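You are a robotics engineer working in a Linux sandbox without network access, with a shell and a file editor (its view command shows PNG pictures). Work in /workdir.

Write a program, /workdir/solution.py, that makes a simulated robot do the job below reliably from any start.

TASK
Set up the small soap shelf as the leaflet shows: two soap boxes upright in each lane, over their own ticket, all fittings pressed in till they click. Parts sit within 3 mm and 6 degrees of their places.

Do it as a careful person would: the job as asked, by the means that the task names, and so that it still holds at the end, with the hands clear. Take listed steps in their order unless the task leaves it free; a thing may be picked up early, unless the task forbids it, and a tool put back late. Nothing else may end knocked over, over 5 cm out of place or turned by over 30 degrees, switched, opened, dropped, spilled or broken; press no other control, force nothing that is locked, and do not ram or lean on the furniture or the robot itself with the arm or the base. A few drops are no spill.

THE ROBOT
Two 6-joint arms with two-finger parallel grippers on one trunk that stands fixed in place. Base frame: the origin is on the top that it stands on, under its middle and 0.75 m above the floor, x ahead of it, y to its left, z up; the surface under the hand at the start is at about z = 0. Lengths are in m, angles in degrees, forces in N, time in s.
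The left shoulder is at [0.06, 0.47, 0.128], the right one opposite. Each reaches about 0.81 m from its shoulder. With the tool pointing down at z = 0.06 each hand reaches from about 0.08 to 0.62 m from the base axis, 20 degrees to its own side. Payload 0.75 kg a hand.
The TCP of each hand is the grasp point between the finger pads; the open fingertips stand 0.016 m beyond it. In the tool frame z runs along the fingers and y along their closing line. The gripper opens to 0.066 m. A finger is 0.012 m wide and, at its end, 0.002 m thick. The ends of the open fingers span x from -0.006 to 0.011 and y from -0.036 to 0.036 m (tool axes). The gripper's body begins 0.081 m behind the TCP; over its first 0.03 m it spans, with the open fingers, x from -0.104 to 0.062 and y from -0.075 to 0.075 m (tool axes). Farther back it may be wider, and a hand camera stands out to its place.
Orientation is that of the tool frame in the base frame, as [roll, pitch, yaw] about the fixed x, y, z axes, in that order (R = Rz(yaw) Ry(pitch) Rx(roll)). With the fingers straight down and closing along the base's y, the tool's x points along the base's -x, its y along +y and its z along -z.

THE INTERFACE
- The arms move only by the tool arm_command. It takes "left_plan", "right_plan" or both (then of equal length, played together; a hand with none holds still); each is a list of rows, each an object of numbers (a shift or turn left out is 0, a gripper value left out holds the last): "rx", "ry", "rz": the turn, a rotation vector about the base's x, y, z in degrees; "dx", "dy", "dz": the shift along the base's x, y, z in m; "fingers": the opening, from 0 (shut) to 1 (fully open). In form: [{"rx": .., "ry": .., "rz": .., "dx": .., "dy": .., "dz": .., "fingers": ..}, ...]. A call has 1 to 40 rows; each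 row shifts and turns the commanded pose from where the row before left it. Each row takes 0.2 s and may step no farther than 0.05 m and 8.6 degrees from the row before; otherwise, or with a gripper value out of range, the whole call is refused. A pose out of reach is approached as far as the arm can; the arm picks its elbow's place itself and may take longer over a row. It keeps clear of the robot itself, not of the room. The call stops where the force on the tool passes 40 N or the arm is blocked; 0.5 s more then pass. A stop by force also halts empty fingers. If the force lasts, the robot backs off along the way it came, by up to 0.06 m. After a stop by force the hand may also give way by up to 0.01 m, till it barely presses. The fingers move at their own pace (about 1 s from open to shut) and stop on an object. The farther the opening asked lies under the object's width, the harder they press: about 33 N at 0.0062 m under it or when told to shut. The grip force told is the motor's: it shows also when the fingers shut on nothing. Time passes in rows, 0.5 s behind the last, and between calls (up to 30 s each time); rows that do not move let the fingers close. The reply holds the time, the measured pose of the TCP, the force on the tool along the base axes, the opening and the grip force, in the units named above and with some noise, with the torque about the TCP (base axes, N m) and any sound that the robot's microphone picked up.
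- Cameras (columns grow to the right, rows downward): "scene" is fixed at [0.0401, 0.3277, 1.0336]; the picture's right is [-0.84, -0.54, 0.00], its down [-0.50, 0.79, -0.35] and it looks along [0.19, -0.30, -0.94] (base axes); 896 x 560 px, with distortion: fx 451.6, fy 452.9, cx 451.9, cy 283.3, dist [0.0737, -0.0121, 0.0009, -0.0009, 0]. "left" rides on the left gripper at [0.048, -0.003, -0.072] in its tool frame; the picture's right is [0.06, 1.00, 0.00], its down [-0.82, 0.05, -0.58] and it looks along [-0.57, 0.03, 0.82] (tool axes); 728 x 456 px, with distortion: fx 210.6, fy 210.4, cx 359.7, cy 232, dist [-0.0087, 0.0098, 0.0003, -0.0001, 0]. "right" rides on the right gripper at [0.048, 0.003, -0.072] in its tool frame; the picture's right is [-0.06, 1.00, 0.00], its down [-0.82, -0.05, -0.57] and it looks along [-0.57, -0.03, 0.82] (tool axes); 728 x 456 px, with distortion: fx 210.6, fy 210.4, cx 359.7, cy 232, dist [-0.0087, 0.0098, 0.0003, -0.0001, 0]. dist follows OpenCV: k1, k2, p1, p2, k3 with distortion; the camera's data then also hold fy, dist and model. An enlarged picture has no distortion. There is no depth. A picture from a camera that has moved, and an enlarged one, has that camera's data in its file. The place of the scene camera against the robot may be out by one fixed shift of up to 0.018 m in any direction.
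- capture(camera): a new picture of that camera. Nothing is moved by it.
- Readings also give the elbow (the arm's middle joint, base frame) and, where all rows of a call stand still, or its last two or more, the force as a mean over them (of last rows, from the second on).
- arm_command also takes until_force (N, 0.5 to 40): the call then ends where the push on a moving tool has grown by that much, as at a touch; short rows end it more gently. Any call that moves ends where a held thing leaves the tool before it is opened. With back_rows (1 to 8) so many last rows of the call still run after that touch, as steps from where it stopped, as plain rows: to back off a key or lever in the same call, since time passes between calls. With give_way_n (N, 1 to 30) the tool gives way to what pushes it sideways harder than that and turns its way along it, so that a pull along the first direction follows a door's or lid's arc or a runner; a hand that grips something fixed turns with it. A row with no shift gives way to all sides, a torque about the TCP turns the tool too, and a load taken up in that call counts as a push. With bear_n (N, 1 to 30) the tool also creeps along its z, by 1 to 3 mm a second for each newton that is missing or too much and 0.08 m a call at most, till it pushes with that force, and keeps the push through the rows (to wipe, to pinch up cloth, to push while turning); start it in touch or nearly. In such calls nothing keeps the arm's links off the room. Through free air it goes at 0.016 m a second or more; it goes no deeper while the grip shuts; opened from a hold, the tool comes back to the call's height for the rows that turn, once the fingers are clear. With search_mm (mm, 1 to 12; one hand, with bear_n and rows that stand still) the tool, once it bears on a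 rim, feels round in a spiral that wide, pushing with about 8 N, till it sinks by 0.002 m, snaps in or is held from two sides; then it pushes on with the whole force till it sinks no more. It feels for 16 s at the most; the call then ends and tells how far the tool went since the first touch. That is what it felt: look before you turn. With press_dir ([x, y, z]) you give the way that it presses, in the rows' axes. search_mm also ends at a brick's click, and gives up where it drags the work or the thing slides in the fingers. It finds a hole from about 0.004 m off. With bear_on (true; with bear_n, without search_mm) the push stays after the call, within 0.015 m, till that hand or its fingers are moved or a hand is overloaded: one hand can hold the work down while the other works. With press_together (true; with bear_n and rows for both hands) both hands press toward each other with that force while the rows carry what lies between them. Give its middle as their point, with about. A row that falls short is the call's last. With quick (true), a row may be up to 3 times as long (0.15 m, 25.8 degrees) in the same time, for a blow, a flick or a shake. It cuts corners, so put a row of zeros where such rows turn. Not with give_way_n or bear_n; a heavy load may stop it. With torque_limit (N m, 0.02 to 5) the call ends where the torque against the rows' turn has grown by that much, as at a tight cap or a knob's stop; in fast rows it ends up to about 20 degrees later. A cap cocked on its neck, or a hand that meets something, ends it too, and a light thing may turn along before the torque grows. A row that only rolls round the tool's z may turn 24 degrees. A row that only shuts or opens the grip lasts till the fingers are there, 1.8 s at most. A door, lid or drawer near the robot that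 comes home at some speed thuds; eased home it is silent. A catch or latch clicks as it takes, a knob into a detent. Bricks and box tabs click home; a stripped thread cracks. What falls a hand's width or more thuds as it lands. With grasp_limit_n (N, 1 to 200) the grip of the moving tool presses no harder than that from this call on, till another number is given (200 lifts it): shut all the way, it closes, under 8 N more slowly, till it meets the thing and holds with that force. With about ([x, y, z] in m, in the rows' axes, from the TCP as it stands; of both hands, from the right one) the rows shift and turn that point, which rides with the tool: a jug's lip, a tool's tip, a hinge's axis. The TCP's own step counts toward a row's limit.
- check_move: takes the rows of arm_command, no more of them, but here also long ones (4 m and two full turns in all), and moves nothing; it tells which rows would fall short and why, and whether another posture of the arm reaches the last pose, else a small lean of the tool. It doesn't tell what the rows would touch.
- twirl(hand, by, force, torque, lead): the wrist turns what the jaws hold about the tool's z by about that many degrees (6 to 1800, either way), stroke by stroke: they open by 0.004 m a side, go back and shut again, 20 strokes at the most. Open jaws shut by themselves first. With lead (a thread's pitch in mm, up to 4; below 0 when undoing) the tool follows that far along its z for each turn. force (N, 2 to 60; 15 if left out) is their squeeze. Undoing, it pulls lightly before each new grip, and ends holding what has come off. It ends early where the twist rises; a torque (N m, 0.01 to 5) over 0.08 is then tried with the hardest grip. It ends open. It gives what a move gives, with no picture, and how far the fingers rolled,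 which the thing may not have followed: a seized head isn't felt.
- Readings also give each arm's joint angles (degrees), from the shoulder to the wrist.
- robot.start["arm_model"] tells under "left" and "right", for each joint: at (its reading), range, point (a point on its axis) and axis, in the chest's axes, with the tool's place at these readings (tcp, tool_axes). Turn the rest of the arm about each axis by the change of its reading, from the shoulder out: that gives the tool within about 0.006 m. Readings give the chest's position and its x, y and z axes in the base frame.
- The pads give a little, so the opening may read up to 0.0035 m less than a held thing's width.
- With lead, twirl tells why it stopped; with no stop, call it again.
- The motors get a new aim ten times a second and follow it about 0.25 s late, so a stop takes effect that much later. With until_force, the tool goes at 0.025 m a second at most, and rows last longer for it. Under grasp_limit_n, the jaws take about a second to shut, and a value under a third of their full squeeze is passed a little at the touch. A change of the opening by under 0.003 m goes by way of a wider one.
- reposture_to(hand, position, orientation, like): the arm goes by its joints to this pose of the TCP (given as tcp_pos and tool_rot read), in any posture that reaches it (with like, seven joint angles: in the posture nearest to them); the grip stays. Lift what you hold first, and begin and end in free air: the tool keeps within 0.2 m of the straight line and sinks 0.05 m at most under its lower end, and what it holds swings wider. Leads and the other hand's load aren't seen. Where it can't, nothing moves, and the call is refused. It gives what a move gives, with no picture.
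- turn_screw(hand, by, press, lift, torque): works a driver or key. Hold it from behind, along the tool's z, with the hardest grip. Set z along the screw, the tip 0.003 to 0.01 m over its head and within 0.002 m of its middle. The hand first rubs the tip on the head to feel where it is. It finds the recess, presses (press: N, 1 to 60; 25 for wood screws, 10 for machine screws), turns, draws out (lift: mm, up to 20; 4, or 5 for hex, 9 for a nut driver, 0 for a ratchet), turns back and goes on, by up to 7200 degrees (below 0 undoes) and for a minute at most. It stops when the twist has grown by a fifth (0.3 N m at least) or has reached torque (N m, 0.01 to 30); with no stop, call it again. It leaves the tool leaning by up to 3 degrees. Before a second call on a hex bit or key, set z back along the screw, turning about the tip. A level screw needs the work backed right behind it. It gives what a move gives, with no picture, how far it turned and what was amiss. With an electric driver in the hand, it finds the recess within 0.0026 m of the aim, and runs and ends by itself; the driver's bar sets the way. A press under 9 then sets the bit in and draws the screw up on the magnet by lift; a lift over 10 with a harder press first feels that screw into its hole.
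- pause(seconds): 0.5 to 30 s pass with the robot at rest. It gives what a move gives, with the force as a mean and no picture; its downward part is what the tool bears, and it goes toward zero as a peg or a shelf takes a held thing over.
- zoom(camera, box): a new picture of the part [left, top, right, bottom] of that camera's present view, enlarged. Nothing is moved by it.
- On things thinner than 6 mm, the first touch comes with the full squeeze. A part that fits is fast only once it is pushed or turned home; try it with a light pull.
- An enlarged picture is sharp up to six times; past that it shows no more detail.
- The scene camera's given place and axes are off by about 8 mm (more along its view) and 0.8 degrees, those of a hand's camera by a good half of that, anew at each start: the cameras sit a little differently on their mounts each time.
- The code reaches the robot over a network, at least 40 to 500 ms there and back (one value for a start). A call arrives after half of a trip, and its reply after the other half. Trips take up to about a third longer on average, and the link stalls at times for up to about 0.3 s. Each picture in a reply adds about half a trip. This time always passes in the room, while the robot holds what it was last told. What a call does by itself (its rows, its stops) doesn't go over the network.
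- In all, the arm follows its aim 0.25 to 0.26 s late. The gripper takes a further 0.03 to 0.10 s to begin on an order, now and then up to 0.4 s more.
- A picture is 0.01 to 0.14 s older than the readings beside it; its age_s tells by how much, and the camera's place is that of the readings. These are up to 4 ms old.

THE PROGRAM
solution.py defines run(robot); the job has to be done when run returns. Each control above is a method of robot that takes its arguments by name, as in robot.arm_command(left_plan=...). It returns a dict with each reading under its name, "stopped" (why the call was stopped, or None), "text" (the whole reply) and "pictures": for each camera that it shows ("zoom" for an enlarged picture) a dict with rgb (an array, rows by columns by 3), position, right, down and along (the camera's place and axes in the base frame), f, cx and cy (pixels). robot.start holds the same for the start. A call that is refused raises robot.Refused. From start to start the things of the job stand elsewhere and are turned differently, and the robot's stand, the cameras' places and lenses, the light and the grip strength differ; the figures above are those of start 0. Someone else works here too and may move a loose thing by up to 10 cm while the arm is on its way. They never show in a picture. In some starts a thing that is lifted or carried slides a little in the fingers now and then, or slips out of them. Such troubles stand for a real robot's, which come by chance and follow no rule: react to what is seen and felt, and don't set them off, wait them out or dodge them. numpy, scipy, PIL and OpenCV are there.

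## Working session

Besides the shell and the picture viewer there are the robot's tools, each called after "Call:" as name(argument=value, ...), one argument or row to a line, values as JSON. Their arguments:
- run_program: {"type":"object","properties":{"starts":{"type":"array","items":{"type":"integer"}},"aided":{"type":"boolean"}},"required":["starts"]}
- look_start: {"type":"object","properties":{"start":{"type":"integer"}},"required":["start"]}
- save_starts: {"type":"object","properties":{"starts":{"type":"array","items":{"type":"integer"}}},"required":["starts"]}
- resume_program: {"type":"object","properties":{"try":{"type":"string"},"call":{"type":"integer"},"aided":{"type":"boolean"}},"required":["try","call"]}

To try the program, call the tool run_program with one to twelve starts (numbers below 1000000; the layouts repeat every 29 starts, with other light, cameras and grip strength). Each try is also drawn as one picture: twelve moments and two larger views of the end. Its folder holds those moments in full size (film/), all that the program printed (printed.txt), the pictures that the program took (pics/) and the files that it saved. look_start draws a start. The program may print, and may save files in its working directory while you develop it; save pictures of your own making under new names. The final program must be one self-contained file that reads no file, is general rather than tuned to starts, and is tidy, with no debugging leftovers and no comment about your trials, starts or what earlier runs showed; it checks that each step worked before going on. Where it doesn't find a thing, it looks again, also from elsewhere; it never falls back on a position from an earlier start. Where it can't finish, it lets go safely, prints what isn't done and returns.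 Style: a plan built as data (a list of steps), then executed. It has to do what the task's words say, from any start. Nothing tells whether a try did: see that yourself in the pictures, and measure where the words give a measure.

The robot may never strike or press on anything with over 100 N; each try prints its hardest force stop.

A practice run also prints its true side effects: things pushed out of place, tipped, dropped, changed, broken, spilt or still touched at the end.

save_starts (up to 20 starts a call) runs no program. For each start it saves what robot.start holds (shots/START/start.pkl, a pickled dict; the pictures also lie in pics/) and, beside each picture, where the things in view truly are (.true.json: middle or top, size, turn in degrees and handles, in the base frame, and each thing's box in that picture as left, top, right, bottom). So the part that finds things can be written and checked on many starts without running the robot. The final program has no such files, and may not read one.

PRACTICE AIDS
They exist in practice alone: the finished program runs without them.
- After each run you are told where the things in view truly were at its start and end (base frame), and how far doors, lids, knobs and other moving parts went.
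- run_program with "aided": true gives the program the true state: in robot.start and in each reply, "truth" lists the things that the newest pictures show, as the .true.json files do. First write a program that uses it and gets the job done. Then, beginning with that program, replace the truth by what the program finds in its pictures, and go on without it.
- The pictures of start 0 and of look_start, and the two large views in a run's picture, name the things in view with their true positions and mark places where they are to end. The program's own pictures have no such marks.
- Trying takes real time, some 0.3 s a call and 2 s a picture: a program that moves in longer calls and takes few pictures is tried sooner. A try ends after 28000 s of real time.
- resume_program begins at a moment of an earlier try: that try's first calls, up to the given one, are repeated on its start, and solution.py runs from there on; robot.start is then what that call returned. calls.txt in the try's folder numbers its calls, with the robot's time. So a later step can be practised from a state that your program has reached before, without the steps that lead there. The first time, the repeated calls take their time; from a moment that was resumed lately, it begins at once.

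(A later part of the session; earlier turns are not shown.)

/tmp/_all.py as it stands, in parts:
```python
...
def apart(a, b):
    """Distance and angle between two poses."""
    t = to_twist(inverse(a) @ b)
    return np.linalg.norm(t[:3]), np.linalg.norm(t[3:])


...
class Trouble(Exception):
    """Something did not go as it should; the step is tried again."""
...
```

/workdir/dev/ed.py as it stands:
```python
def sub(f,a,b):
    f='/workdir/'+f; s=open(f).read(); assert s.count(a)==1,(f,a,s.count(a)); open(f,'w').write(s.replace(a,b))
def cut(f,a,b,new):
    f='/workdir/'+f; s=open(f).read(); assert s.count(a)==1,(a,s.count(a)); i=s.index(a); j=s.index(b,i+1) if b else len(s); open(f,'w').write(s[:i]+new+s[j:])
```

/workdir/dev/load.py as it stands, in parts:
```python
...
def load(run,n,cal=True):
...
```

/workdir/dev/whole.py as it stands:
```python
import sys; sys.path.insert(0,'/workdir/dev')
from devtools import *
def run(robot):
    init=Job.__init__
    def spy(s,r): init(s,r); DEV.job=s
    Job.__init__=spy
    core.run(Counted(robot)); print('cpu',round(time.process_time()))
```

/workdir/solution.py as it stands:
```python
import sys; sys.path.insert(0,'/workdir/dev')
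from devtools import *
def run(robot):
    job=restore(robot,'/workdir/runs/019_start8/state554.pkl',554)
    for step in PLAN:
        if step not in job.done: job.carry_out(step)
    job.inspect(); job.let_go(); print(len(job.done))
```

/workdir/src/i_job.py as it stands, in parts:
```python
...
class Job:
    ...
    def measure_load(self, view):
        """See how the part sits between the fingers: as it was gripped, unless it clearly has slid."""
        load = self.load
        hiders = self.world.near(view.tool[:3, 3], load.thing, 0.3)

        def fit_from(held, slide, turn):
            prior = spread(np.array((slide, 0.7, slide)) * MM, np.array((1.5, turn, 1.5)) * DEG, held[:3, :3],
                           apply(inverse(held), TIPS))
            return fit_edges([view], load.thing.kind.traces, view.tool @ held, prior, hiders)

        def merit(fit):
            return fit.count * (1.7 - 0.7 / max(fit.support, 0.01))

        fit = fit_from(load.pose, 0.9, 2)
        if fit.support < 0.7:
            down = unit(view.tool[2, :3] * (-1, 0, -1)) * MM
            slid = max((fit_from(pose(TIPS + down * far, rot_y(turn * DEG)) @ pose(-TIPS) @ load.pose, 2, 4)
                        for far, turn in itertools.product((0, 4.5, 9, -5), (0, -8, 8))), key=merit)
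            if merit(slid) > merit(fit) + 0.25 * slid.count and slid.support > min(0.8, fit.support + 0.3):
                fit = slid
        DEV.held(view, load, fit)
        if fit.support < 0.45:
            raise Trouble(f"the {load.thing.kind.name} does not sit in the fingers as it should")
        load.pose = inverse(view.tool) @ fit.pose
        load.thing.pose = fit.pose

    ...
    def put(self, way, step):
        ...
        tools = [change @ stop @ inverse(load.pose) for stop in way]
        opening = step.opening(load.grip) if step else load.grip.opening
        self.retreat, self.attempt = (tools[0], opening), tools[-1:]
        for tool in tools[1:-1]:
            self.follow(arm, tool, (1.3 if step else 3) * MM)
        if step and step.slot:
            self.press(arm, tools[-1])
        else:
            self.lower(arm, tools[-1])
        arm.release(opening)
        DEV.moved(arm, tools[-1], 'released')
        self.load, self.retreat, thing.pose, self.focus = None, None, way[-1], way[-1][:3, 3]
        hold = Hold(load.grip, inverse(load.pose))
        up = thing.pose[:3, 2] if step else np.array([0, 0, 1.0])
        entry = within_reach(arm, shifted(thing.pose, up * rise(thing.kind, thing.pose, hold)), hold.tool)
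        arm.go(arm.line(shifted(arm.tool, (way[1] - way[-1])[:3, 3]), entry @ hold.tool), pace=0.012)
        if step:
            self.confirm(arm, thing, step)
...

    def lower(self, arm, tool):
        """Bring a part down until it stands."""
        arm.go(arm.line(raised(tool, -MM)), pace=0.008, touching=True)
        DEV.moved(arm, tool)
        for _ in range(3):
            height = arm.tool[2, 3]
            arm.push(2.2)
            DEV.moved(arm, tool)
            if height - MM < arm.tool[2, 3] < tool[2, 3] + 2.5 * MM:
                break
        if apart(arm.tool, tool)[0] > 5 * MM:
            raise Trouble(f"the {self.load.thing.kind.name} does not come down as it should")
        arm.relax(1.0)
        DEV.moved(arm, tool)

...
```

View /workdir/runs/029_start8/v01b.jpg

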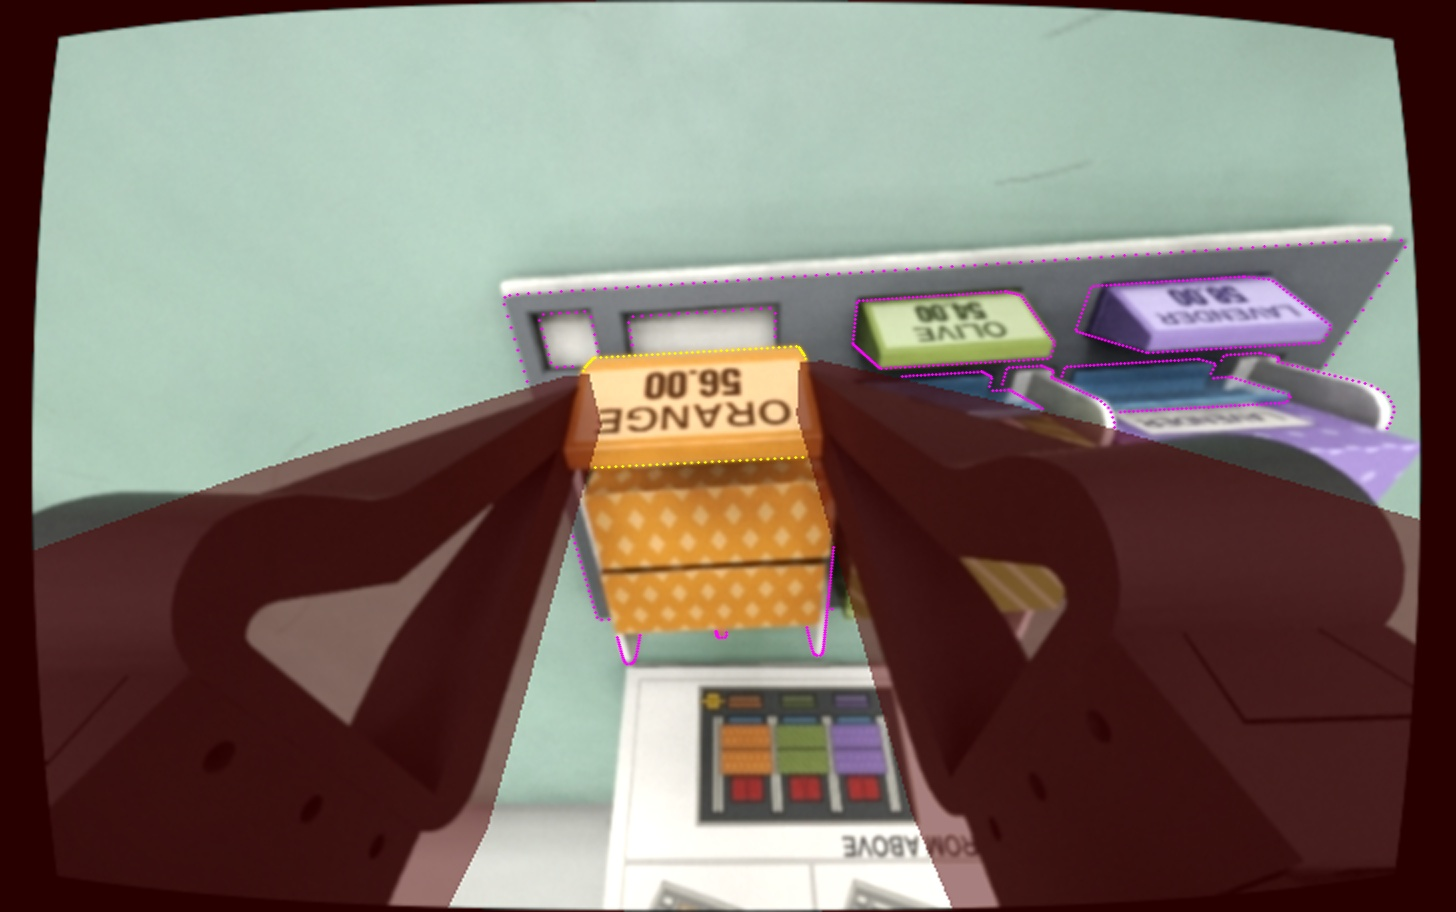

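View /workdir/runs/029_start8/v02b.jpg

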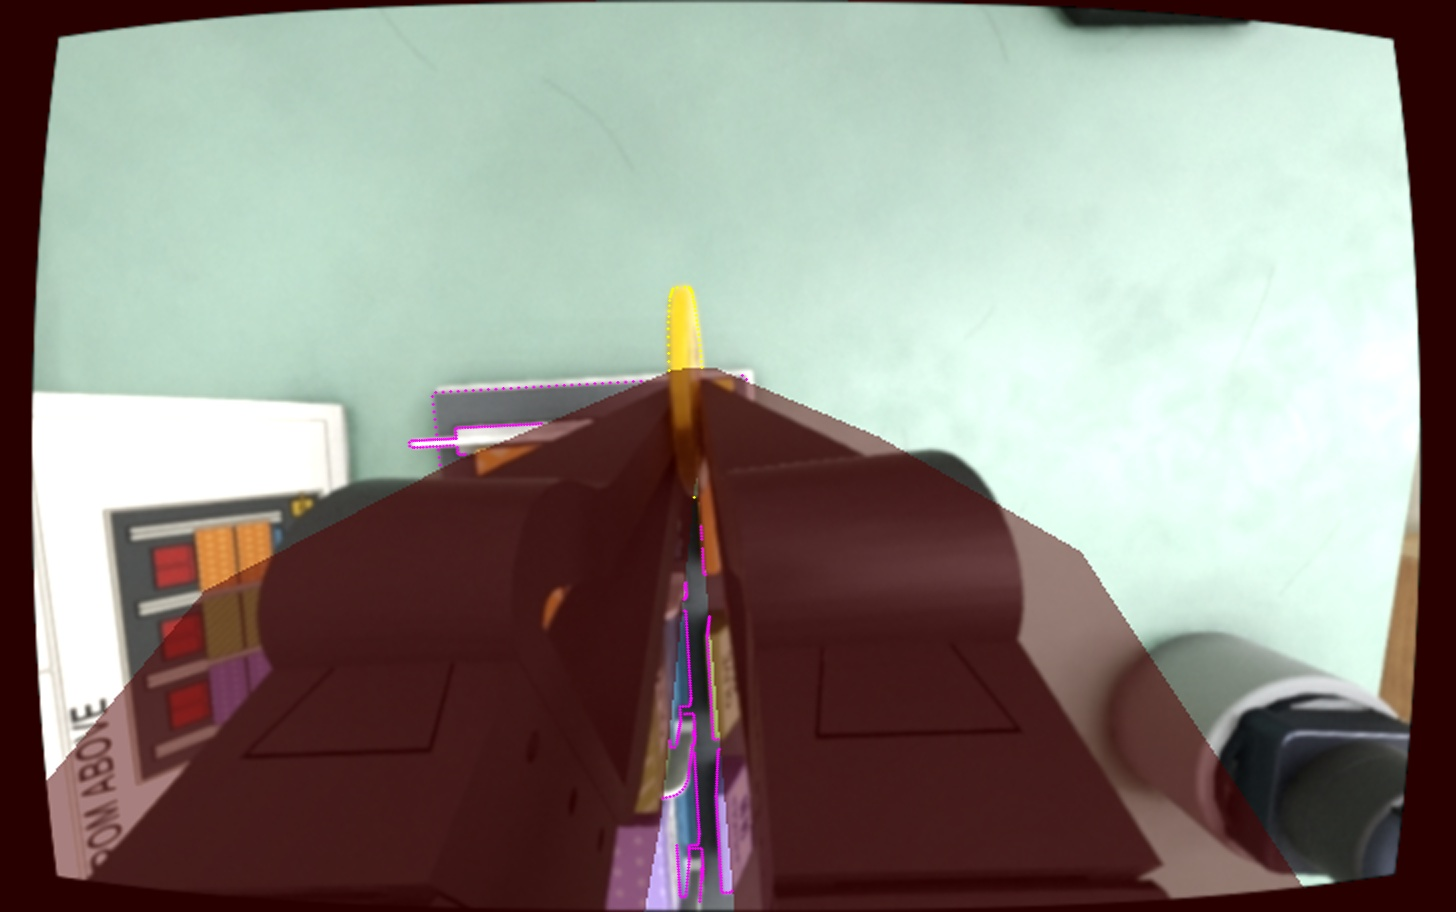

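```bash
cd /workdir; cat src/c_vision.py; grep -h -A8 "the flag at" runs/01[789]*/log.txt | grep "held\|^#" | cut -c1-170
```

```text
# ---------------------------------------------------------------- pictures

TABLE = (-0.15, -0.09)
HUES = {"blue": (137, 28, 0.08), "lavender": (65, 28, 0.15), "red": (-2, 20, 0.2),
        "orange": (-51, 14, 0.2), "yellow": (-78, 5, 0.28), "olive": (-100, 10, 0.18)}


class View:
    """A picture without distortion, with the pose of the camera that took it."""

    def __init__(self, picture, balance=(1, 1, 1)):
        rgb = np.ascontiguousarray(picture["rgb"])
        self.focal = np.array([picture["f"], picture.get("fy", picture["f"])], float)
        self.centre = np.array([picture["cx"], picture["cy"]], float) - 0.5
        if "dist" in picture:
            lens = np.c_[np.diag(np.r_[self.focal, 1])[:, :2], np.r_[self.centre, 1]]
            rgb = cv2.undistort(rgb, lens, np.array(picture["dist"], float))
        self.rgb = cv2.GaussianBlur(rgb.astype(np.float32), (0, 0), 0.6) * np.float32(balance)
        self.size = np.array(rgb.shape[1::-1])
        axes = np.array([picture[k] for k in ("right", "down", "along")], float).T
        self.pose = pose(picture["position"], Rotation.from_matrix(axes).as_matrix())
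        self.blind = self.empty = rgb.max(2) == 0
        self.maps, self.masks = {}, {}

    def pixels(self, points):
        """Where points given in the camera's frame show."""
        return points[..., :2] / np.maximum(points[..., 2:], 0.005) * self.focal + self.centre

    def project(self, points):
        return self.pixels(apply(inverse(self.pose), points))

    def rays(self, pixels):
        xy = (np.asarray(pixels, float) - self.centre) / self.focal
        return np.concatenate([xy, np.ones(xy.shape[:-1] + (1,))], -1) @ self.pose[:3, :3].T

    def ground(self, pixels, height=0.0):
        """The points at some height that show at these pixels."""
        rays = self.rays(pixels)
        return self.pose[:3, 3] + rays * (height - self.pose[2, 3]) / np.minimum(rays[..., 2:], -0.02)

    def sees(self, pixels):
        inside = ((pixels > 2) & (pixels < self.size - 3)).all(-1)
        return inside & ~pick_pixels(self.blind, pixels)

    def paint(self, bodies, corner=(0, 0), size=None, scale=1.0):
        """The silhouette of some placed shapes, as a mask of the picture or of a window in it."""
        mask = np.zeros((self.size if size is None else size)[::-1], np.uint8)
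        for shape, placed in bodies:
            to_camera = inverse(self.pose) @ placed
            for solid in shape.solids:
                corners = ahead(apply(to_camera, solid.corners))
                if len(corners):
                    spots = (self.pixels(corners) + 0.5 - corner) * scale - 0.5
                    cv2.fillConvexPoly(mask, cv2.convexHull(np.int32(spots * 16)), 1, shift=4)
        return mask

    def map(self, colour):
        if colour not in self.maps:
            self.maps[colour] = likeness(self.rgb, colour)
        return self.maps[colour]

    def mask(self, colour):
        if colour not in self.masks:
            self.masks[colour] = coloured(self.rgb, colour)
        return self.masks[colour] & ~self.blind


def ahead(corners, near=0.01):
    """The corners of a convex solid, cut off just in front of the camera."""
    front, back = corners[corners[:, 2] > near], corners[corners[:, 2] <= near]
    if not len(back):
        return front
    share = (front[:, None, 2:] - near) / (front[:, None, 2:] - back[:, 2:])
    return np.vstack([front, (front[:, None] + (back - front[:, None]) * share).reshape(-1, 3)])


def pick_pixels(image, pixels):
    at = np.clip(np.rint(pixels), 0, np.array(image.shape[1::-1]) - 1).astype(int)
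    return image[at[..., 1], at[..., 0]]


def sample(image, pixels):
    return cv2.remap(image, pixels.astype(np.float32), None, cv2.INTER_LINEAR,
                     borderMode=cv2.BORDER_REPLICATE)


def chroma(rgb):
    """Red and blue against green, which shade leaves alone."""
    level = np.log(rgb + np.float32(4))
    return level[..., 0] - level[..., 1], level[..., 2] - level[..., 1]


def white_balance(rgb):
    """Gains that give the table, which fills much of the picture, its own colour."""
    red, blue = chroma(rgb.astype(np.float32))
    table = (rgb[..., 1] > 50) & (abs(red + 0.22) < 0.16) & (abs(blue + 0.12) < 0.16)
    if table.mean() < 0.03:
        return np.ones(3)
    return np.exp([TABLE[0] - np.median(red[table]), 0, TABLE[1] - np.median(blue[table])])


def likeness(rgb, colour):
    """A map that is higher on things of this colour than on what lies round them."""
    level = np.log(rgb.sum(2) + 15)
    if colour == "bright":
        return level * 1.2
    red, blue = chroma(rgb)
    if colour == "white":
        return level * 1.2 + np.clip(red + 0.5 * blue, -0.3, 0) * 4
    hue, half, least = HUES[colour]
    turned = (red + 0.07 + 1j * (blue + 0.05)) * np.complex64(np.exp(-1j * hue * DEG))
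    strong = np.clip(turned.real / least - 1, 0, 1)
    aside = np.abs(turned.imag) - turned.real * np.float32(np.tan(half * DEG))
    return strong * np.clip(1 - aside / 0.05, 0, 1) * np.clip((rgb.max(2) - 18) / 15, 0, 1)


def coloured(rgb, colour):
    """The pixels that have this colour."""
    if colour in HUES:
        return likeness(rgb, colour) > 0.4
    red, blue = chroma(rgb)
    if colour == "table":
        return (red < -0.075) & (red > -0.33) & (abs(blue - 0.6 * red) < 0.075)
    return (abs(red) < 0.07) & (abs(blue + 0.07) < 0.075) & (rgb[..., 1] > 75)


def grown(mask, pixels):
    return cv2.dilate(np.uint8(mask), np.ones((2 * pixels + 1,) * 2, np.uint8)) > 0


# ---------------------------------------------------------------- fitting shapes to edges

@dataclass
class Fit:
    pose: np.ndarray          # of the thing, in the frame of the view's pose
    support: float            # share of its visible outline that was found
    count: int                # outline points found
    weight: np.ndarray        # information about a twist in the thing's own frame


def outline_in(view, traces, placed, hiders):
    """The visible outline: points and outward directions in the thing's frame, and their colours.

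    Other things hide it where they stand in front, or behind it in its own colour."""
    eye = apply(inverse(placed), view.pose[:3, 3])
    found = [(point, out, np.full(len(point), colour)) for point, out, colour in traces(eye)]
    point, out, colour = (np.concatenate(column) for column in zip(*found))
    world = apply(placed, point)
    keep = view.sees(view.project(world)) & (np.linalg.norm(point - eye, axis=1) > 55 * MM)
    for other in hiders:
        back = inverse(other.pose)
        origin = apply(back, view.pose[:3, 3])
        rays = apply(back, world[keep]) - origin
        begins = other.kind.shape.entry(origin, rays, 0.7 * MM)
        keep[keep] = np.where(colour[keep] == other.kind.colour, np.isinf(begins),
                              begins > 1 - 1.5 * MM / np.linalg.norm(rays, axis=1))
    return point[keep], out[keep], colour[keep]


def image_normals(view, to_camera, point, out):
    """Pixels of outline points, the edge's unit normal there and pixels per metre along it."""
    at = apply(to_camera, point)
    plane = unit(np.cross(at, np.cross(out @ to_camera[:3, :3].T, at)))
    normal = unit(plane[:, :2] / view.focal)
    return view.pixels(at), normal, view.focal[0] / np.maximum(at[:, 2], 0.01)


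def find_edges(view, pixels, normal, colours, reach):
    """How far along each normal the colour falls off, and whether it clearly does."""
    steps = np.arange(-reach - 2.5, reach + 2.6, 0.5)
    line = pixels[:, None] + normal[:, None] * steps[:, None]
    side = normal[:, None, ::-1] * [1, -1]
    fall = np.zeros((len(pixels), len(steps) - 4))
    for colour in set(colours):
        rows = colours == colour
        values = sum(sample(view.map(colour), line[rows] + k * side[rows]) for k in (-1, 0, 1)) / 3
        fall[rows] = values[:, :-4] - values[:, 4:]
    rgb = sum(sample(view.rgb, line + k * side) for k in (-1, 0, 1))
    contrast = np.linalg.norm(rgb[:, :-4] - rgb[:, 4:], axis=2)
    steps = steps[2:-2]
    peak = (fall >= np.roll(fall, 1, 1)) & (fall >= np.roll(fall, -1, 1)) & (np.abs(steps) <= reach)
    merit = peak * np.minimum(fall, 0.5) * (1 - 0.6 * (steps / (reach + 1.5)) ** 2)
    merit *= view.sees(line[:, 2:-2])
    best = merit.argmax(1)
    rows = np.arange(len(best))
    clear = merit[rows, best] > 0.07
    near = np.abs(np.arange(len(steps)) - best[:, None]) <= 2
    best = np.clip((contrast * near * (fall > 0)).argmax(1), 1, len(steps) - 2)
    left, mid, right = (contrast[rows, best + k] for k in (-1, 0, 1))
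    nudge = np.clip(0.5 * (left - right) / np.minimum(left - 2 * mid + right, -1e-6), -0.5, 0.5)
    return steps[best] + 0.5 * nudge, clear


def pixel_rates(view, to_camera, point, normal):
    """How far each point moves along its normal (pixels) for a twist in the thing's frame."""
    at = apply(to_camera, point)
    scaled = normal * view.focal / at[:, 2:]
    rate = np.c_[scaled, -(scaled * at[:, :2]).sum(1) / at[:, 2]] @ to_camera[:3, :3]
    return np.c_[rate, np.cross(point, rate)]


def spread(shift, turn, frame=None, about=(0, 0, 0)):
    """Information for these deviations along and about the axes of frame, turning about a point."""
    sigma = np.r_[np.broadcast_to(shift, 3), np.broadcast_to(turn, 3)]
    axes = np.eye(3) if frame is None else frame
    change = np.kron(np.eye(2), axes)
    change[:3, 3:] = axes @ np.cross(np.eye(3), about).T
    return change.T @ np.diag(sigma ** -2.0) @ change


def edges_in(view, traces, placed, hiders, reach, swell):
    """Outline points, the edges that a picture has near them, and what is known of those."""
    point, out, colours = outline_in(view, traces, placed, hiders)
    if len(point) >= 12:
        pixels, normal, scale = image_normals(view, inverse(view.pose) @ placed, point, out)
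        reach = float(np.ceil(np.clip(reach * MM * np.median(scale), 2, 40)))
        offset, clear = find_edges(view, pixels + normal * swell, normal, colours, reach)
        return view, point, pixels + normal * (offset[:, None] + swell), normal, clear, reach, scale


def fit_edges(views, traces, start, prior, hiders=(), reaches=(3, 2, 1.2, 0.8)):
    """Refine a pose so that the outline meets the pictures' edges; reaches are in mm.

    Blur and shade make a thing look a little larger or smaller all round, which is fitted too."""
    placed, swell = start, 0.0
    prior = np.pad(prior, (0, 1)) + np.diag([0] * 6 + [0.5 ** -2])
    for far in reaches:
        found = [edges for view in views if (edges := edges_in(view, traces, placed, hiders, far, swell))]
        if not found:
            return Fit(start, 0.0, 0, np.zeros((6, 6)))
        for width in (1.5, 1.0, 0.7, 0.6):
            weight, pull, met = 0, prior @ np.r_[to_twist(inverse(placed) @ start), -swell], []
            for view, point, edge, normal, clear, reach, scale in found:
                to_camera = inverse(view.pose) @ placed
                error = ((edge - view.pixels(apply(to_camera, point))) * normal).sum(1) - swell
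                trust = clear * np.maximum(1 - (error / (width * reach + 0.3)) ** 2, 0) ** 2 / (1 + 0.5 * reach) ** 2
                rates = np.c_[pixel_rates(view, to_camera, point, normal), np.ones(len(point))]
                weight, pull = weight + (rates.T * trust) @ rates, pull + (rates.T * trust) @ error
                met += list(clear & (np.abs(error) < np.maximum(1.0, 0.4 * MM * scale)))
            change = np.linalg.solve(weight + prior, pull)
            placed, swell = placed @ from_twist(change[:6]), swell + change[6]
    return Fit(placed, np.mean(met), sum(met), weight[:6, :6])


def slide_to_edges(views, traces, start, hiders=(), reach=20 * MM, turn=6 * DEG, step=1.5 * MM):
    """The level shift and turn of a pose that best lays its outline on the pictures' edges."""
    probes = []
    for view in views:
        point, out, colours = outline_in(view, traces, start, hiders)
        every = len(point) * len(views) // 300 + 1
        for colour in set(colours[::every]):
            own = np.flatnonzero(colours[::every] == colour) * every
            _, normal, scale = image_normals(view, inverse(view.pose) @ start, point[own], out[own])
            probes.append((view, view.map(colour), apply(start, point[own]),
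                           normal * np.maximum(1.5, 0.7 * step * scale)[:, None]))
    if not probes:
        return start
    points = np.vstack([probe[2] for probe in probes])
    pivot = points.mean(0)
    arm = np.linalg.norm(points - pivot, axis=1).max()
    steps = np.arange(-round(reach / step), round(reach / step) + 1) * step
    grid = np.array([(x, y, 0) for x in steps for y in steps if np.hypot(x, y) <= reach * 1.01])
    best = (-np.inf, start)
    for angle in np.linspace(-turn, turn, 2 * int(np.ceil(turn * arm / step / 1.5)) + 1):
        turned = pose(pivot, rot_z(angle)) @ pose(-pivot)
        score, shifts = np.zeros(len(grid)), grid @ rot_z(yaw_of(start) + angle).T
        for view, levels, world, across in probes:
            at = view.project(apply(turned, world)[None] + shifts[:, None])
            fall = sample(levels, at - across) - sample(levels, at + across)
            score += (np.clip(fall, -0.6, 0.6) * view.sees(at)).sum(1)
        k = score.argmax()
        if score[k] > best[0]:
            best = (score[k], pose(shifts[k]) @ turned @ start)
    return best[1]
#26 call 612 t=1181 the flag at 134, -65 mm on the base right final from [456.3 -128.3 52.3] tips (0, 0, 36) slant 0/0
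  held 0.79 71 [-0.4 0.0 -1.1 0.0 1.6 -0.1] open 4.9 | no truth
#23 call 553 t=1019 the flag at 134, -65 mm on the base right final from [452.6 -285.0 52.3] tips (0, 0, 36) slant 0/0
  held 0.79 77 [0.9 -0.2 0.2 -0.7 -0.6 -0.4] open 5.0 | no truth
#22 call 534 t=959 the flag at 134, -65 mm on the base right final from [354.4 -270.8 52.3] tips (0, 0, 36) slant 15/15
  held 0.68 60 [-0.4 0.3 -3.0 0.6 1.8 0.3] open 4.9 | no truth
#27 call 625 t=1224 the flag at 134, -65 mm on the base right final from [420.1 -209.8 52.3] tips (0, 0, 36) slant 0/0
  held 0.63 60 [0.5 1.3 1.1 0.7 -2.4 -0.3] open 4.7 | no truth
#24 call 518 t=795 the flag at 134, -65 mm on the base right final from [520.2 -244.7 52.3] tips (0, 0, 36) slant 0/0
  held 0.72 67 [-0.2 -0.5 0.0 -1.1 0.4 -0.5] open 4.9 | no truth
#31 call 692 t=1320 the flag at 134, -65 mm on the base right final from [511.6 -247.6 52.3] tips (0, 0, 36) slant 0/0
  held 0.94 92 [0.0 -0.1 -4.4 0.1 -6.7 -0.6] open 4.8 | no truth
#29 call 653 t=1359 the flag at 134, -65 mm on the base right final from [287.7 -268.8 52.3] tips (0, 0, 36) slant 0/0
  held 0.75 74 [0.4 0.5 0.2 -0.1 -0.5 0.3] open 4.8 | no truth
#30 call 644 t=1300 the flag at 134, -65 mm on the base right final from [431.3 -140.8 52.3] tips (0, 0, 36) slant 0/0
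  held 0.92 97 [0.2 0.1 -3.4 -0.1 -1.7 0.0] open 4.8 | no truth
#29 call 671 t=1256 the flag at 134, -65 mm on the base right final from [580.4 -262.2 51.9] tips (0, 0, 36) slant 5/5
  held 0.71 72 [1.6 -0.5 -0.2 -0.9 -1.6 -0.2] open 4.9 | no truth
#25 call 534 t=822 the flag at 134, -65 mm on the base right final from [416.7 -289.2 51.9] tips (0, 0, 36) slant 10/10
  held 0.64 68 [0.4 -0.3 0.2 -0.9 -0.3 -0.4] open 5.0 | no truth
```

```bash
cd /workdir; python3 - <<'E'
import glob,re,collections,numpy as np
d=collections.defaultdict(list)
for f in sorted(glob.glob('runs/01[789]*/log.txt')+glob.glob('runs/02*/log.txt')):
    k=None
    for l in open(f):
        m=re.match(r'#\d+ call \d+ t=\d+ the (.*?) at .* (final|RELAY).* tips (\(.*?\))',l)
        if m: k=(m[1].split()[-1],m[3])
        m=re.match(r'  held (\S+) (\d+)',l)
        if m and k: d[k].append((float(m[1]),int(m[2])))
for k,v in sorted(d.items()): print(k,len(v),sorted(v)[:6],min(c for _,c in v))
E
grep -h TROUBLE runs/01[789]*/log.txt | sed 's/.*call [0-9]*: //; s/;.*//; s/(.*)//; s/row [0-9]*//' | sed 's/lavender\|olive\|orange//' | sort | uniq -c | sort -rn
```

```text
('box', '(-12, 0, 38)') 4 [(0.86, 71), (0.86, 73), (0.91, 155), (0.97, 122)] 71
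('box', '(0, 0, 26)') 2 [(0.99, 139), (0.99, 156)] 139
('box', '(0, 0, 30)') 6 [(0.86, 78), (0.87, 145), (0.95, 157), (0.96, 160), (0.96, 162), (0.99, 152)] 78
('box', '(0, 0, 38)') 94 [(0.75, 126), (0.78, 80), (0.78, 92), (0.79, 64), (0.79, 92), (0.82, 97)] 64
('box', '(12, 0, 38)') 2 [(0.94, 95), (0.98, 98)] 95
('divider', '(0, -15, 18)') 1 [(0.94, 109)] 109
('divider', '(0, 0, 18)') 56 [(0.57, 70), (0.63, 104), (0.65, 84), (0.68, 60), (0.68, 95), (0.71, 83)] 60
('divider', '(0, 1, 12)') 1 [(0.9, 57)] 57
('divider', '(0, 15, 18)') 1 [(0.82, 99)] 99
('divider', '(0, 30, 18)') 1 [(0.98, 104)] 104
('fence', '(-12, 0, 11)') 1 [(0.9, 73)] 73
('fence', '(0, 0, 11)') 39 [(0.45, 34), (0.64, 47), (0.67, 46), (0.67, 48), (0.68, 49), (0.68, 50)] 34
('fence', '(12, 0, 11)') 1 [(1.0, 45)] 45
('flag', '(0, 0, 36)') 19 [(0.63, 60), (0.64, 68), (0.68, 60), (0.69, 60), (0.71, 72), (0.72, 63)] 60
('flag', '(0, 0, 72)') 1 [(0.59, 24)] 24
('stop', '(-14, -12.5, 40)') 4 [(0.95, 117), (0.96, 89), (0.99, 113), (1.0, 119)] 89
('stop', '(0, 6, 29)') 28 [(0.86, 121), (0.9, 123), (0.91, 93), (0.92, 57), (0.93, 115), (0.94, 127)] 57
('stop', '(0, 7.5, 29)') 7 [(0.78, 131), (0.88, 115), (0.94, 59), (0.94, 122), (0.94, 125), (0.98, 124)] 59
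('stop', '(0, 9, 37)') 9 [(0.81, 48), (0.87, 112), (0.91, 53), (0.92, 114), (0.93, 112), (0.98, 56)] 48
('stop', '(14, -12.5, 40)') 2 [(0.83, 108), (0.85, 132)] 108
('ticket', '(-15, 0, 5)') 2 [(0.73, 60), (0.81, 62)] 60
('ticket', '(0, 1, 12)') 47 [(0.6, 60), (0.68, 62), (0.81, 43), (0.81, 61), (0.81, 62), (0.82, 42)] 11
('ticket', '(15, 0, 5)') 1 [(0.81, 64)] 64
     10 no flag can be brought to its place
      8 the fingers did not close on the  box
      7 no  box can be brought to its place
      5 the flag does not click
      4 the flag has slid in the fingers
      4 the  ticket is not where it was
      4 the  ticket has slid in the fingers
      4 the  box has slid in the fingers
      4 stopped in  : the held thing left the tool
      3 the back stop has popped out again
      2 the front fence has slid in the fingers
      2 the  box is not where it was
      2 the  box does not come down as it should
      2 something is in the way of the hand
      1 the right arm stopped: stopped in  : the held thing left the tool
      1 the right arm stopped: stopped in  
      1 the front fence is not where it was
      1 the front fence has met the rim of its slot
      1 the divider has slid in the fingers
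      1 the back stop does not click
      1 stopped in  
```

```bash
cd /workdir; grep -n -B7 -A14 "held 0.45" runs/01[789]*/log.txt | cut -c1-200;  grep -n -B7 -A6 "held 0.57" runs/01[789]*/log.txt | cut -c1-200; grep -n -B2 -A6 "held 0... 11 " runs/0*/log.txt | cut -c1-200
```

```text
runs/019_start17/log.txt-89-    at [0.2 -0.7 2.7] [-0.4 0.5 -0.2] F [-2.4 2.5 0.1] released
runs/019_start17/log.txt-90-#7 call 189 t=359 the front fence at -84, -36 mm on the base left final from [389.1 472.1 13.5] tips (0, 0, 11) slant 0/0
runs/019_start17/log.txt-91-  seen 0.96 129 [-0.5 0.4 -0.1 -0.1 0.1 0.3] | true-mine [0.6 0.0 0.6] yaw 0.0 tilt 0 vs 0.1
runs/019_start17/log.txt-92-    at [-0.2 -0.2 1.7] [0.1 -0.0 -0.0] F [0.0 0.6 2.3] 
runs/019_start17/log.txt-93-    at [-0.3 -0.4 -0.6] [-0.1 0.1 0.1] F [-0.2 -0.1 2.8] 
runs/019_start17/log.txt-94-    at [-0.3 -0.1 0.4] [-0.3 0.1 0.1] F [-0.1 0.7 2.7] 
runs/019_start17/log.txt-95-  gripped 1.9 of 3 F 29.8
runs/019_start17/log.txt:96:  held 0.45 34 [0.2 0.0 0.1 -0.4 -0.4 0.1] open 1.9 | true-mine [1.8 0.7 1.6] yaw 0.3 tilt 0 vs 0.5
runs/019_start17/log.txt-97-  base 0.88 391 [-0.4 -0.6 -1.0 -0.2 -0.0 0.0]
runs/019_start17/log.txt-98-    at [-0.0 0.2 0.4] [-0.0 -0.4 0.1] F [0.9 1.3 2.0] 
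runs/019_start17/log.txt-99-    at [0.4 -0.6 0.8] [-0.1 0.3 0.1] F [0.7 0.8 1.8] 
runs/019_start17/log.txt-100-    at [-0.6 0.0 2.2] [-0.0 -0.2 0.0] F [-0.4 -1.4 8.8] 
runs/019_start17/log.txt-101-    at [-0.6 -0.1 1.7] [-0.0 -0.2 -0.1] F [-1.0 -2.3 10.8] 
runs/019_start17/log.txt-102-    >> call 205 arm_command  : snap
runs/019_start17/log.txt-103-    at [-0.5 -0.7 0.3] [-0.2 -0.3 -0.2] F [3.0 -0.1 15.1] 
runs/019_start17/log.txt-104-    at [-0.4 -0.7 0.3] [-0.2 -0.3 -0.2] F [2.8 2.5 13.1] 
runs/019_start17/log.txt-105-    at [-0.5 -0.8 0.6] [-0.2 -0.2 -0.3] F [-2.2 -1.9 -0.3] released
runs/019_start17/log.txt-106-#8 call 208 t=422 the front fence at 0, -36 mm on the base left final from [507.4 544.9 13.5] tips (0, 0, 11) slant 0/0
runs/019_start17/log.txt-107-  seen 0.80 107 [0.5 -0.2 -0.0 0.1 0.0 0.0] | true-mine [0.2 0.3 0.5] yaw -0.8 tilt 0 vs 0.1
runs/019_start17/log.txt-108-    at [0.8 -1.4 1.2] [-0.2 -0.1 0.0] F [-0.2 1.6 2.6] 
runs/019_start17/log.txt-109-    at [0.6 -0.7 0.3] [0.1 0.0 -0.1] F [-0.6 1.1 2.3] 
runs/019_start17/log.txt-110-    at [0.4 -0.2 0.5] [0.1 -0.0 -0.2] F [-0.7 0.8 1.9] 
runs/019_start8/log.txt-76-    at [2.2 0.1 5.5] [0.2 -0.8 -0.0] F [3.2 0.7 0.0] released
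runs/019_start8/log.txt-77-#6 call 174 t=368 the divider at 126, 14 mm on the base right final from [140.0 -20.0 23.0] tips (0, 0, 18) slant 0/0
runs/019_start8/log.txt-78-  seen 0.93 276 [-1.8 -0.1 -0.1 0.1 -1.2 0.6] | true-mine [1.5 -1.4 0.1] yaw -0.2 tilt 0 vs 1.2
runs/019_start8/log.txt-79-    at [0.5 0.4 0.9] [0.0 0.2 -0.1] F [-0.8 -0.1 3.0] 
runs/019_start8/log.txt-80-    at [0.8 0.8 0.4] [-0.0 0.1 -0.0] F [-0.1 -0.2 1.5] 
runs/019_start8/log.txt-81-    at [-0.1 0.7 -0.4] [-0.0 0.1 0.0] F [-1.7 -0.2 2.4] 
runs/019_start8/log.txt-82-  gripped 1.7 of 3 F 33.1
runs/019_start8/log.txt:83:  held 0.57 70 [0.4 0.8 0.2 -0.6 -0.8 -0.0] open 1.7 | true-mine [0.5 0.1 0.6] yaw -0.2 tilt 0 vs 1.3
runs/019_start8/log.txt-84-  base 0.58 391 [0.3 -0.9 -1.1 -0.1 0.1 0.0]
runs/019_start8/log.txt-85-    at [-1.0 0.1 -0.1] [0.1 0.2 -0.2] F [-0.7 -0.3 1.8] 
runs/019_start8/log.txt-86-    at [-0.9 -0.1 0.6] [-0.1 0.0 -0.1] F [-0.6 0.7 1.5] 
runs/019_start8/log.txt-87-    >> call 188 arm_command  : snap
runs/019_start8/log.txt-88-    at [-0.2 -0.5 0.6] [-0.0 -0.1 0.2] F [0.6 -2.5 14.8] 
runs/019_start8/log.txt-89-    at [-0.1 -0.6 0.6] [-0.0 -0.1 0.2] F [-1.1 0.2 11.6] 
runs/017_start4/log.txt-325-    at [-1.1 -1.4 1.4] [-0.1 -0.1 0.0] F [-2.2 1.0 2.4] 
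runs/017_start4/log.txt-326-  gripped 53.3 of 54 F 32.4
runs/017_start4/log.txt:327:  held 0.85 11 [-0.3 0.7 -0.6 -2.9 -0.2 0.1] open 53.3 | far
runs/017_start4/log.txt-328-  base 0.96 137 [-0.7 0.1 0.5 0.1 0.1 0.1]
runs/017_start4/log.txt-329-    at [0.7 0.8 0.3] [-0.1 0.0 -0.1] F [-1.2 0.9 1.1] 
runs/017_start4/log.txt-330-    at [0.1 0.4 0.1] [-0.1 -0.0 0.1] F [-1.8 1.5 1.9] 
runs/017_start4/log.txt-331-    at [-0.6 -0.1 4.3] [0.2 0.2 -0.1] F [-0.2 0.5 7.4] 
runs/017_start4/log.txt-332-    at [-0.5 0.1 1.1] [-0.3 0.9 -0.4] F [-6.5 9.2 8.2] 
runs/017_start4/log.txt-333-    >> call 620  : snap
```

View /workdir/runs/019_start17/v07b.jpg

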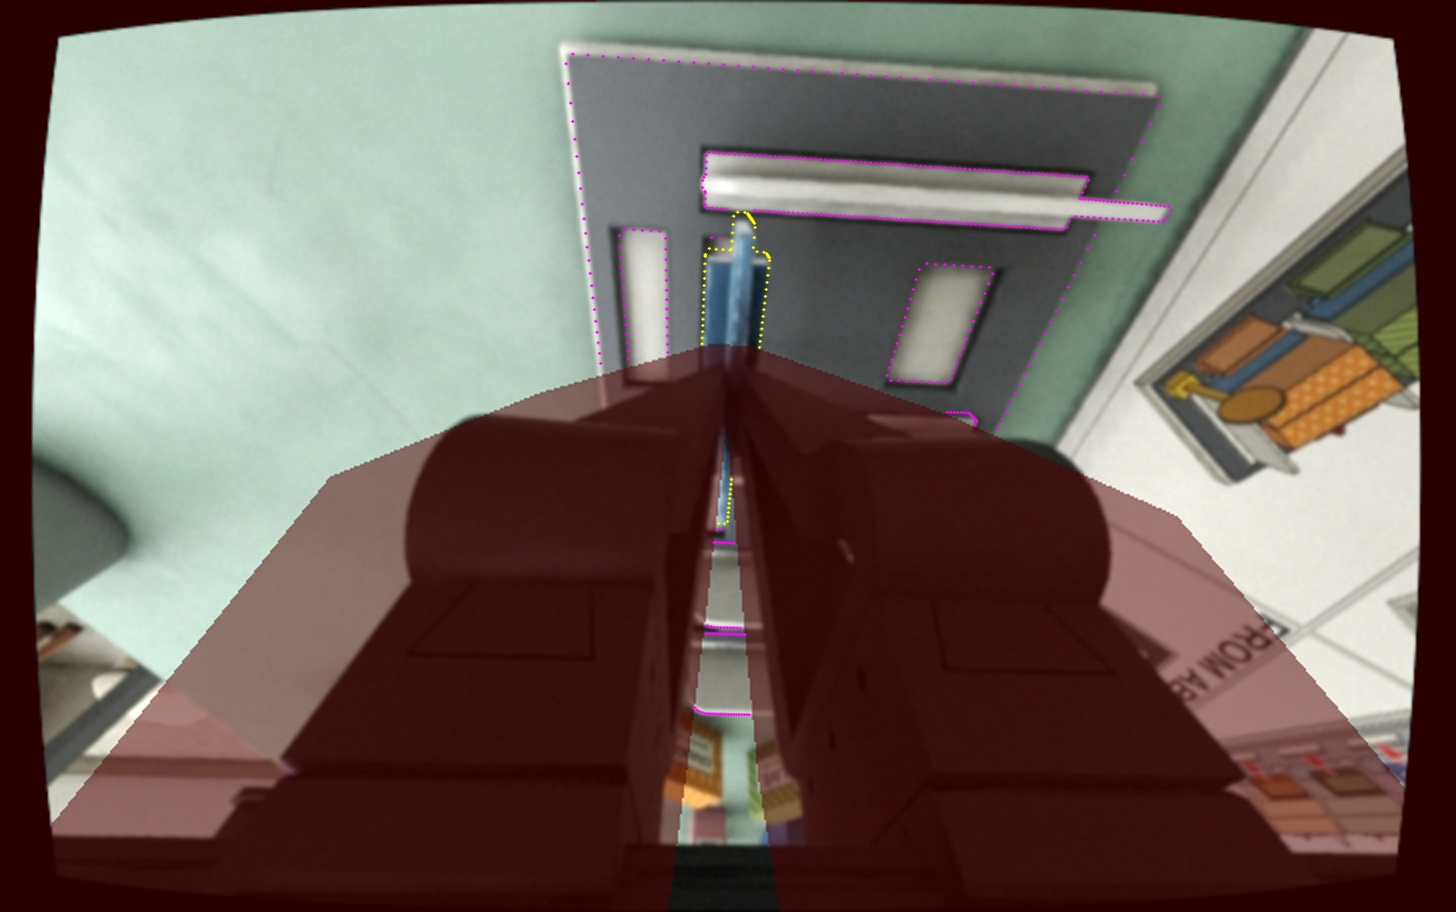

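```bash
cd /workdir/dev; python3 - <<'E'
from ed import *
sub('src/i_job.py','''        if fit.support < 0.45:
            raise Trouble(f"the {load.thing.kind.name} does not sit in the fingers as it should")
''','')
sub('src/i_job.py','''            self.lower(arm, tools[-1])
''','''            self.lower(arm, tools[-1], (5 if step else 12) * MM)
''')
sub('src/i_job.py','def lower(self, arm, tool):','def lower(self, arm, tool, within):')
sub('src/i_job.py','''        if apart(arm.tool, tool)[0] > 5 * MM:
            raise Trouble(f"the {self.load''','''        if apart(arm.tool, tool)[0] > within:
            raise Trouble(f"the {self.load''')
E
cp whole.py ../solution.py; rm -rf /tmp/src_030; cp -r ../src /tmp/src_030
```

```text
(no output)
```

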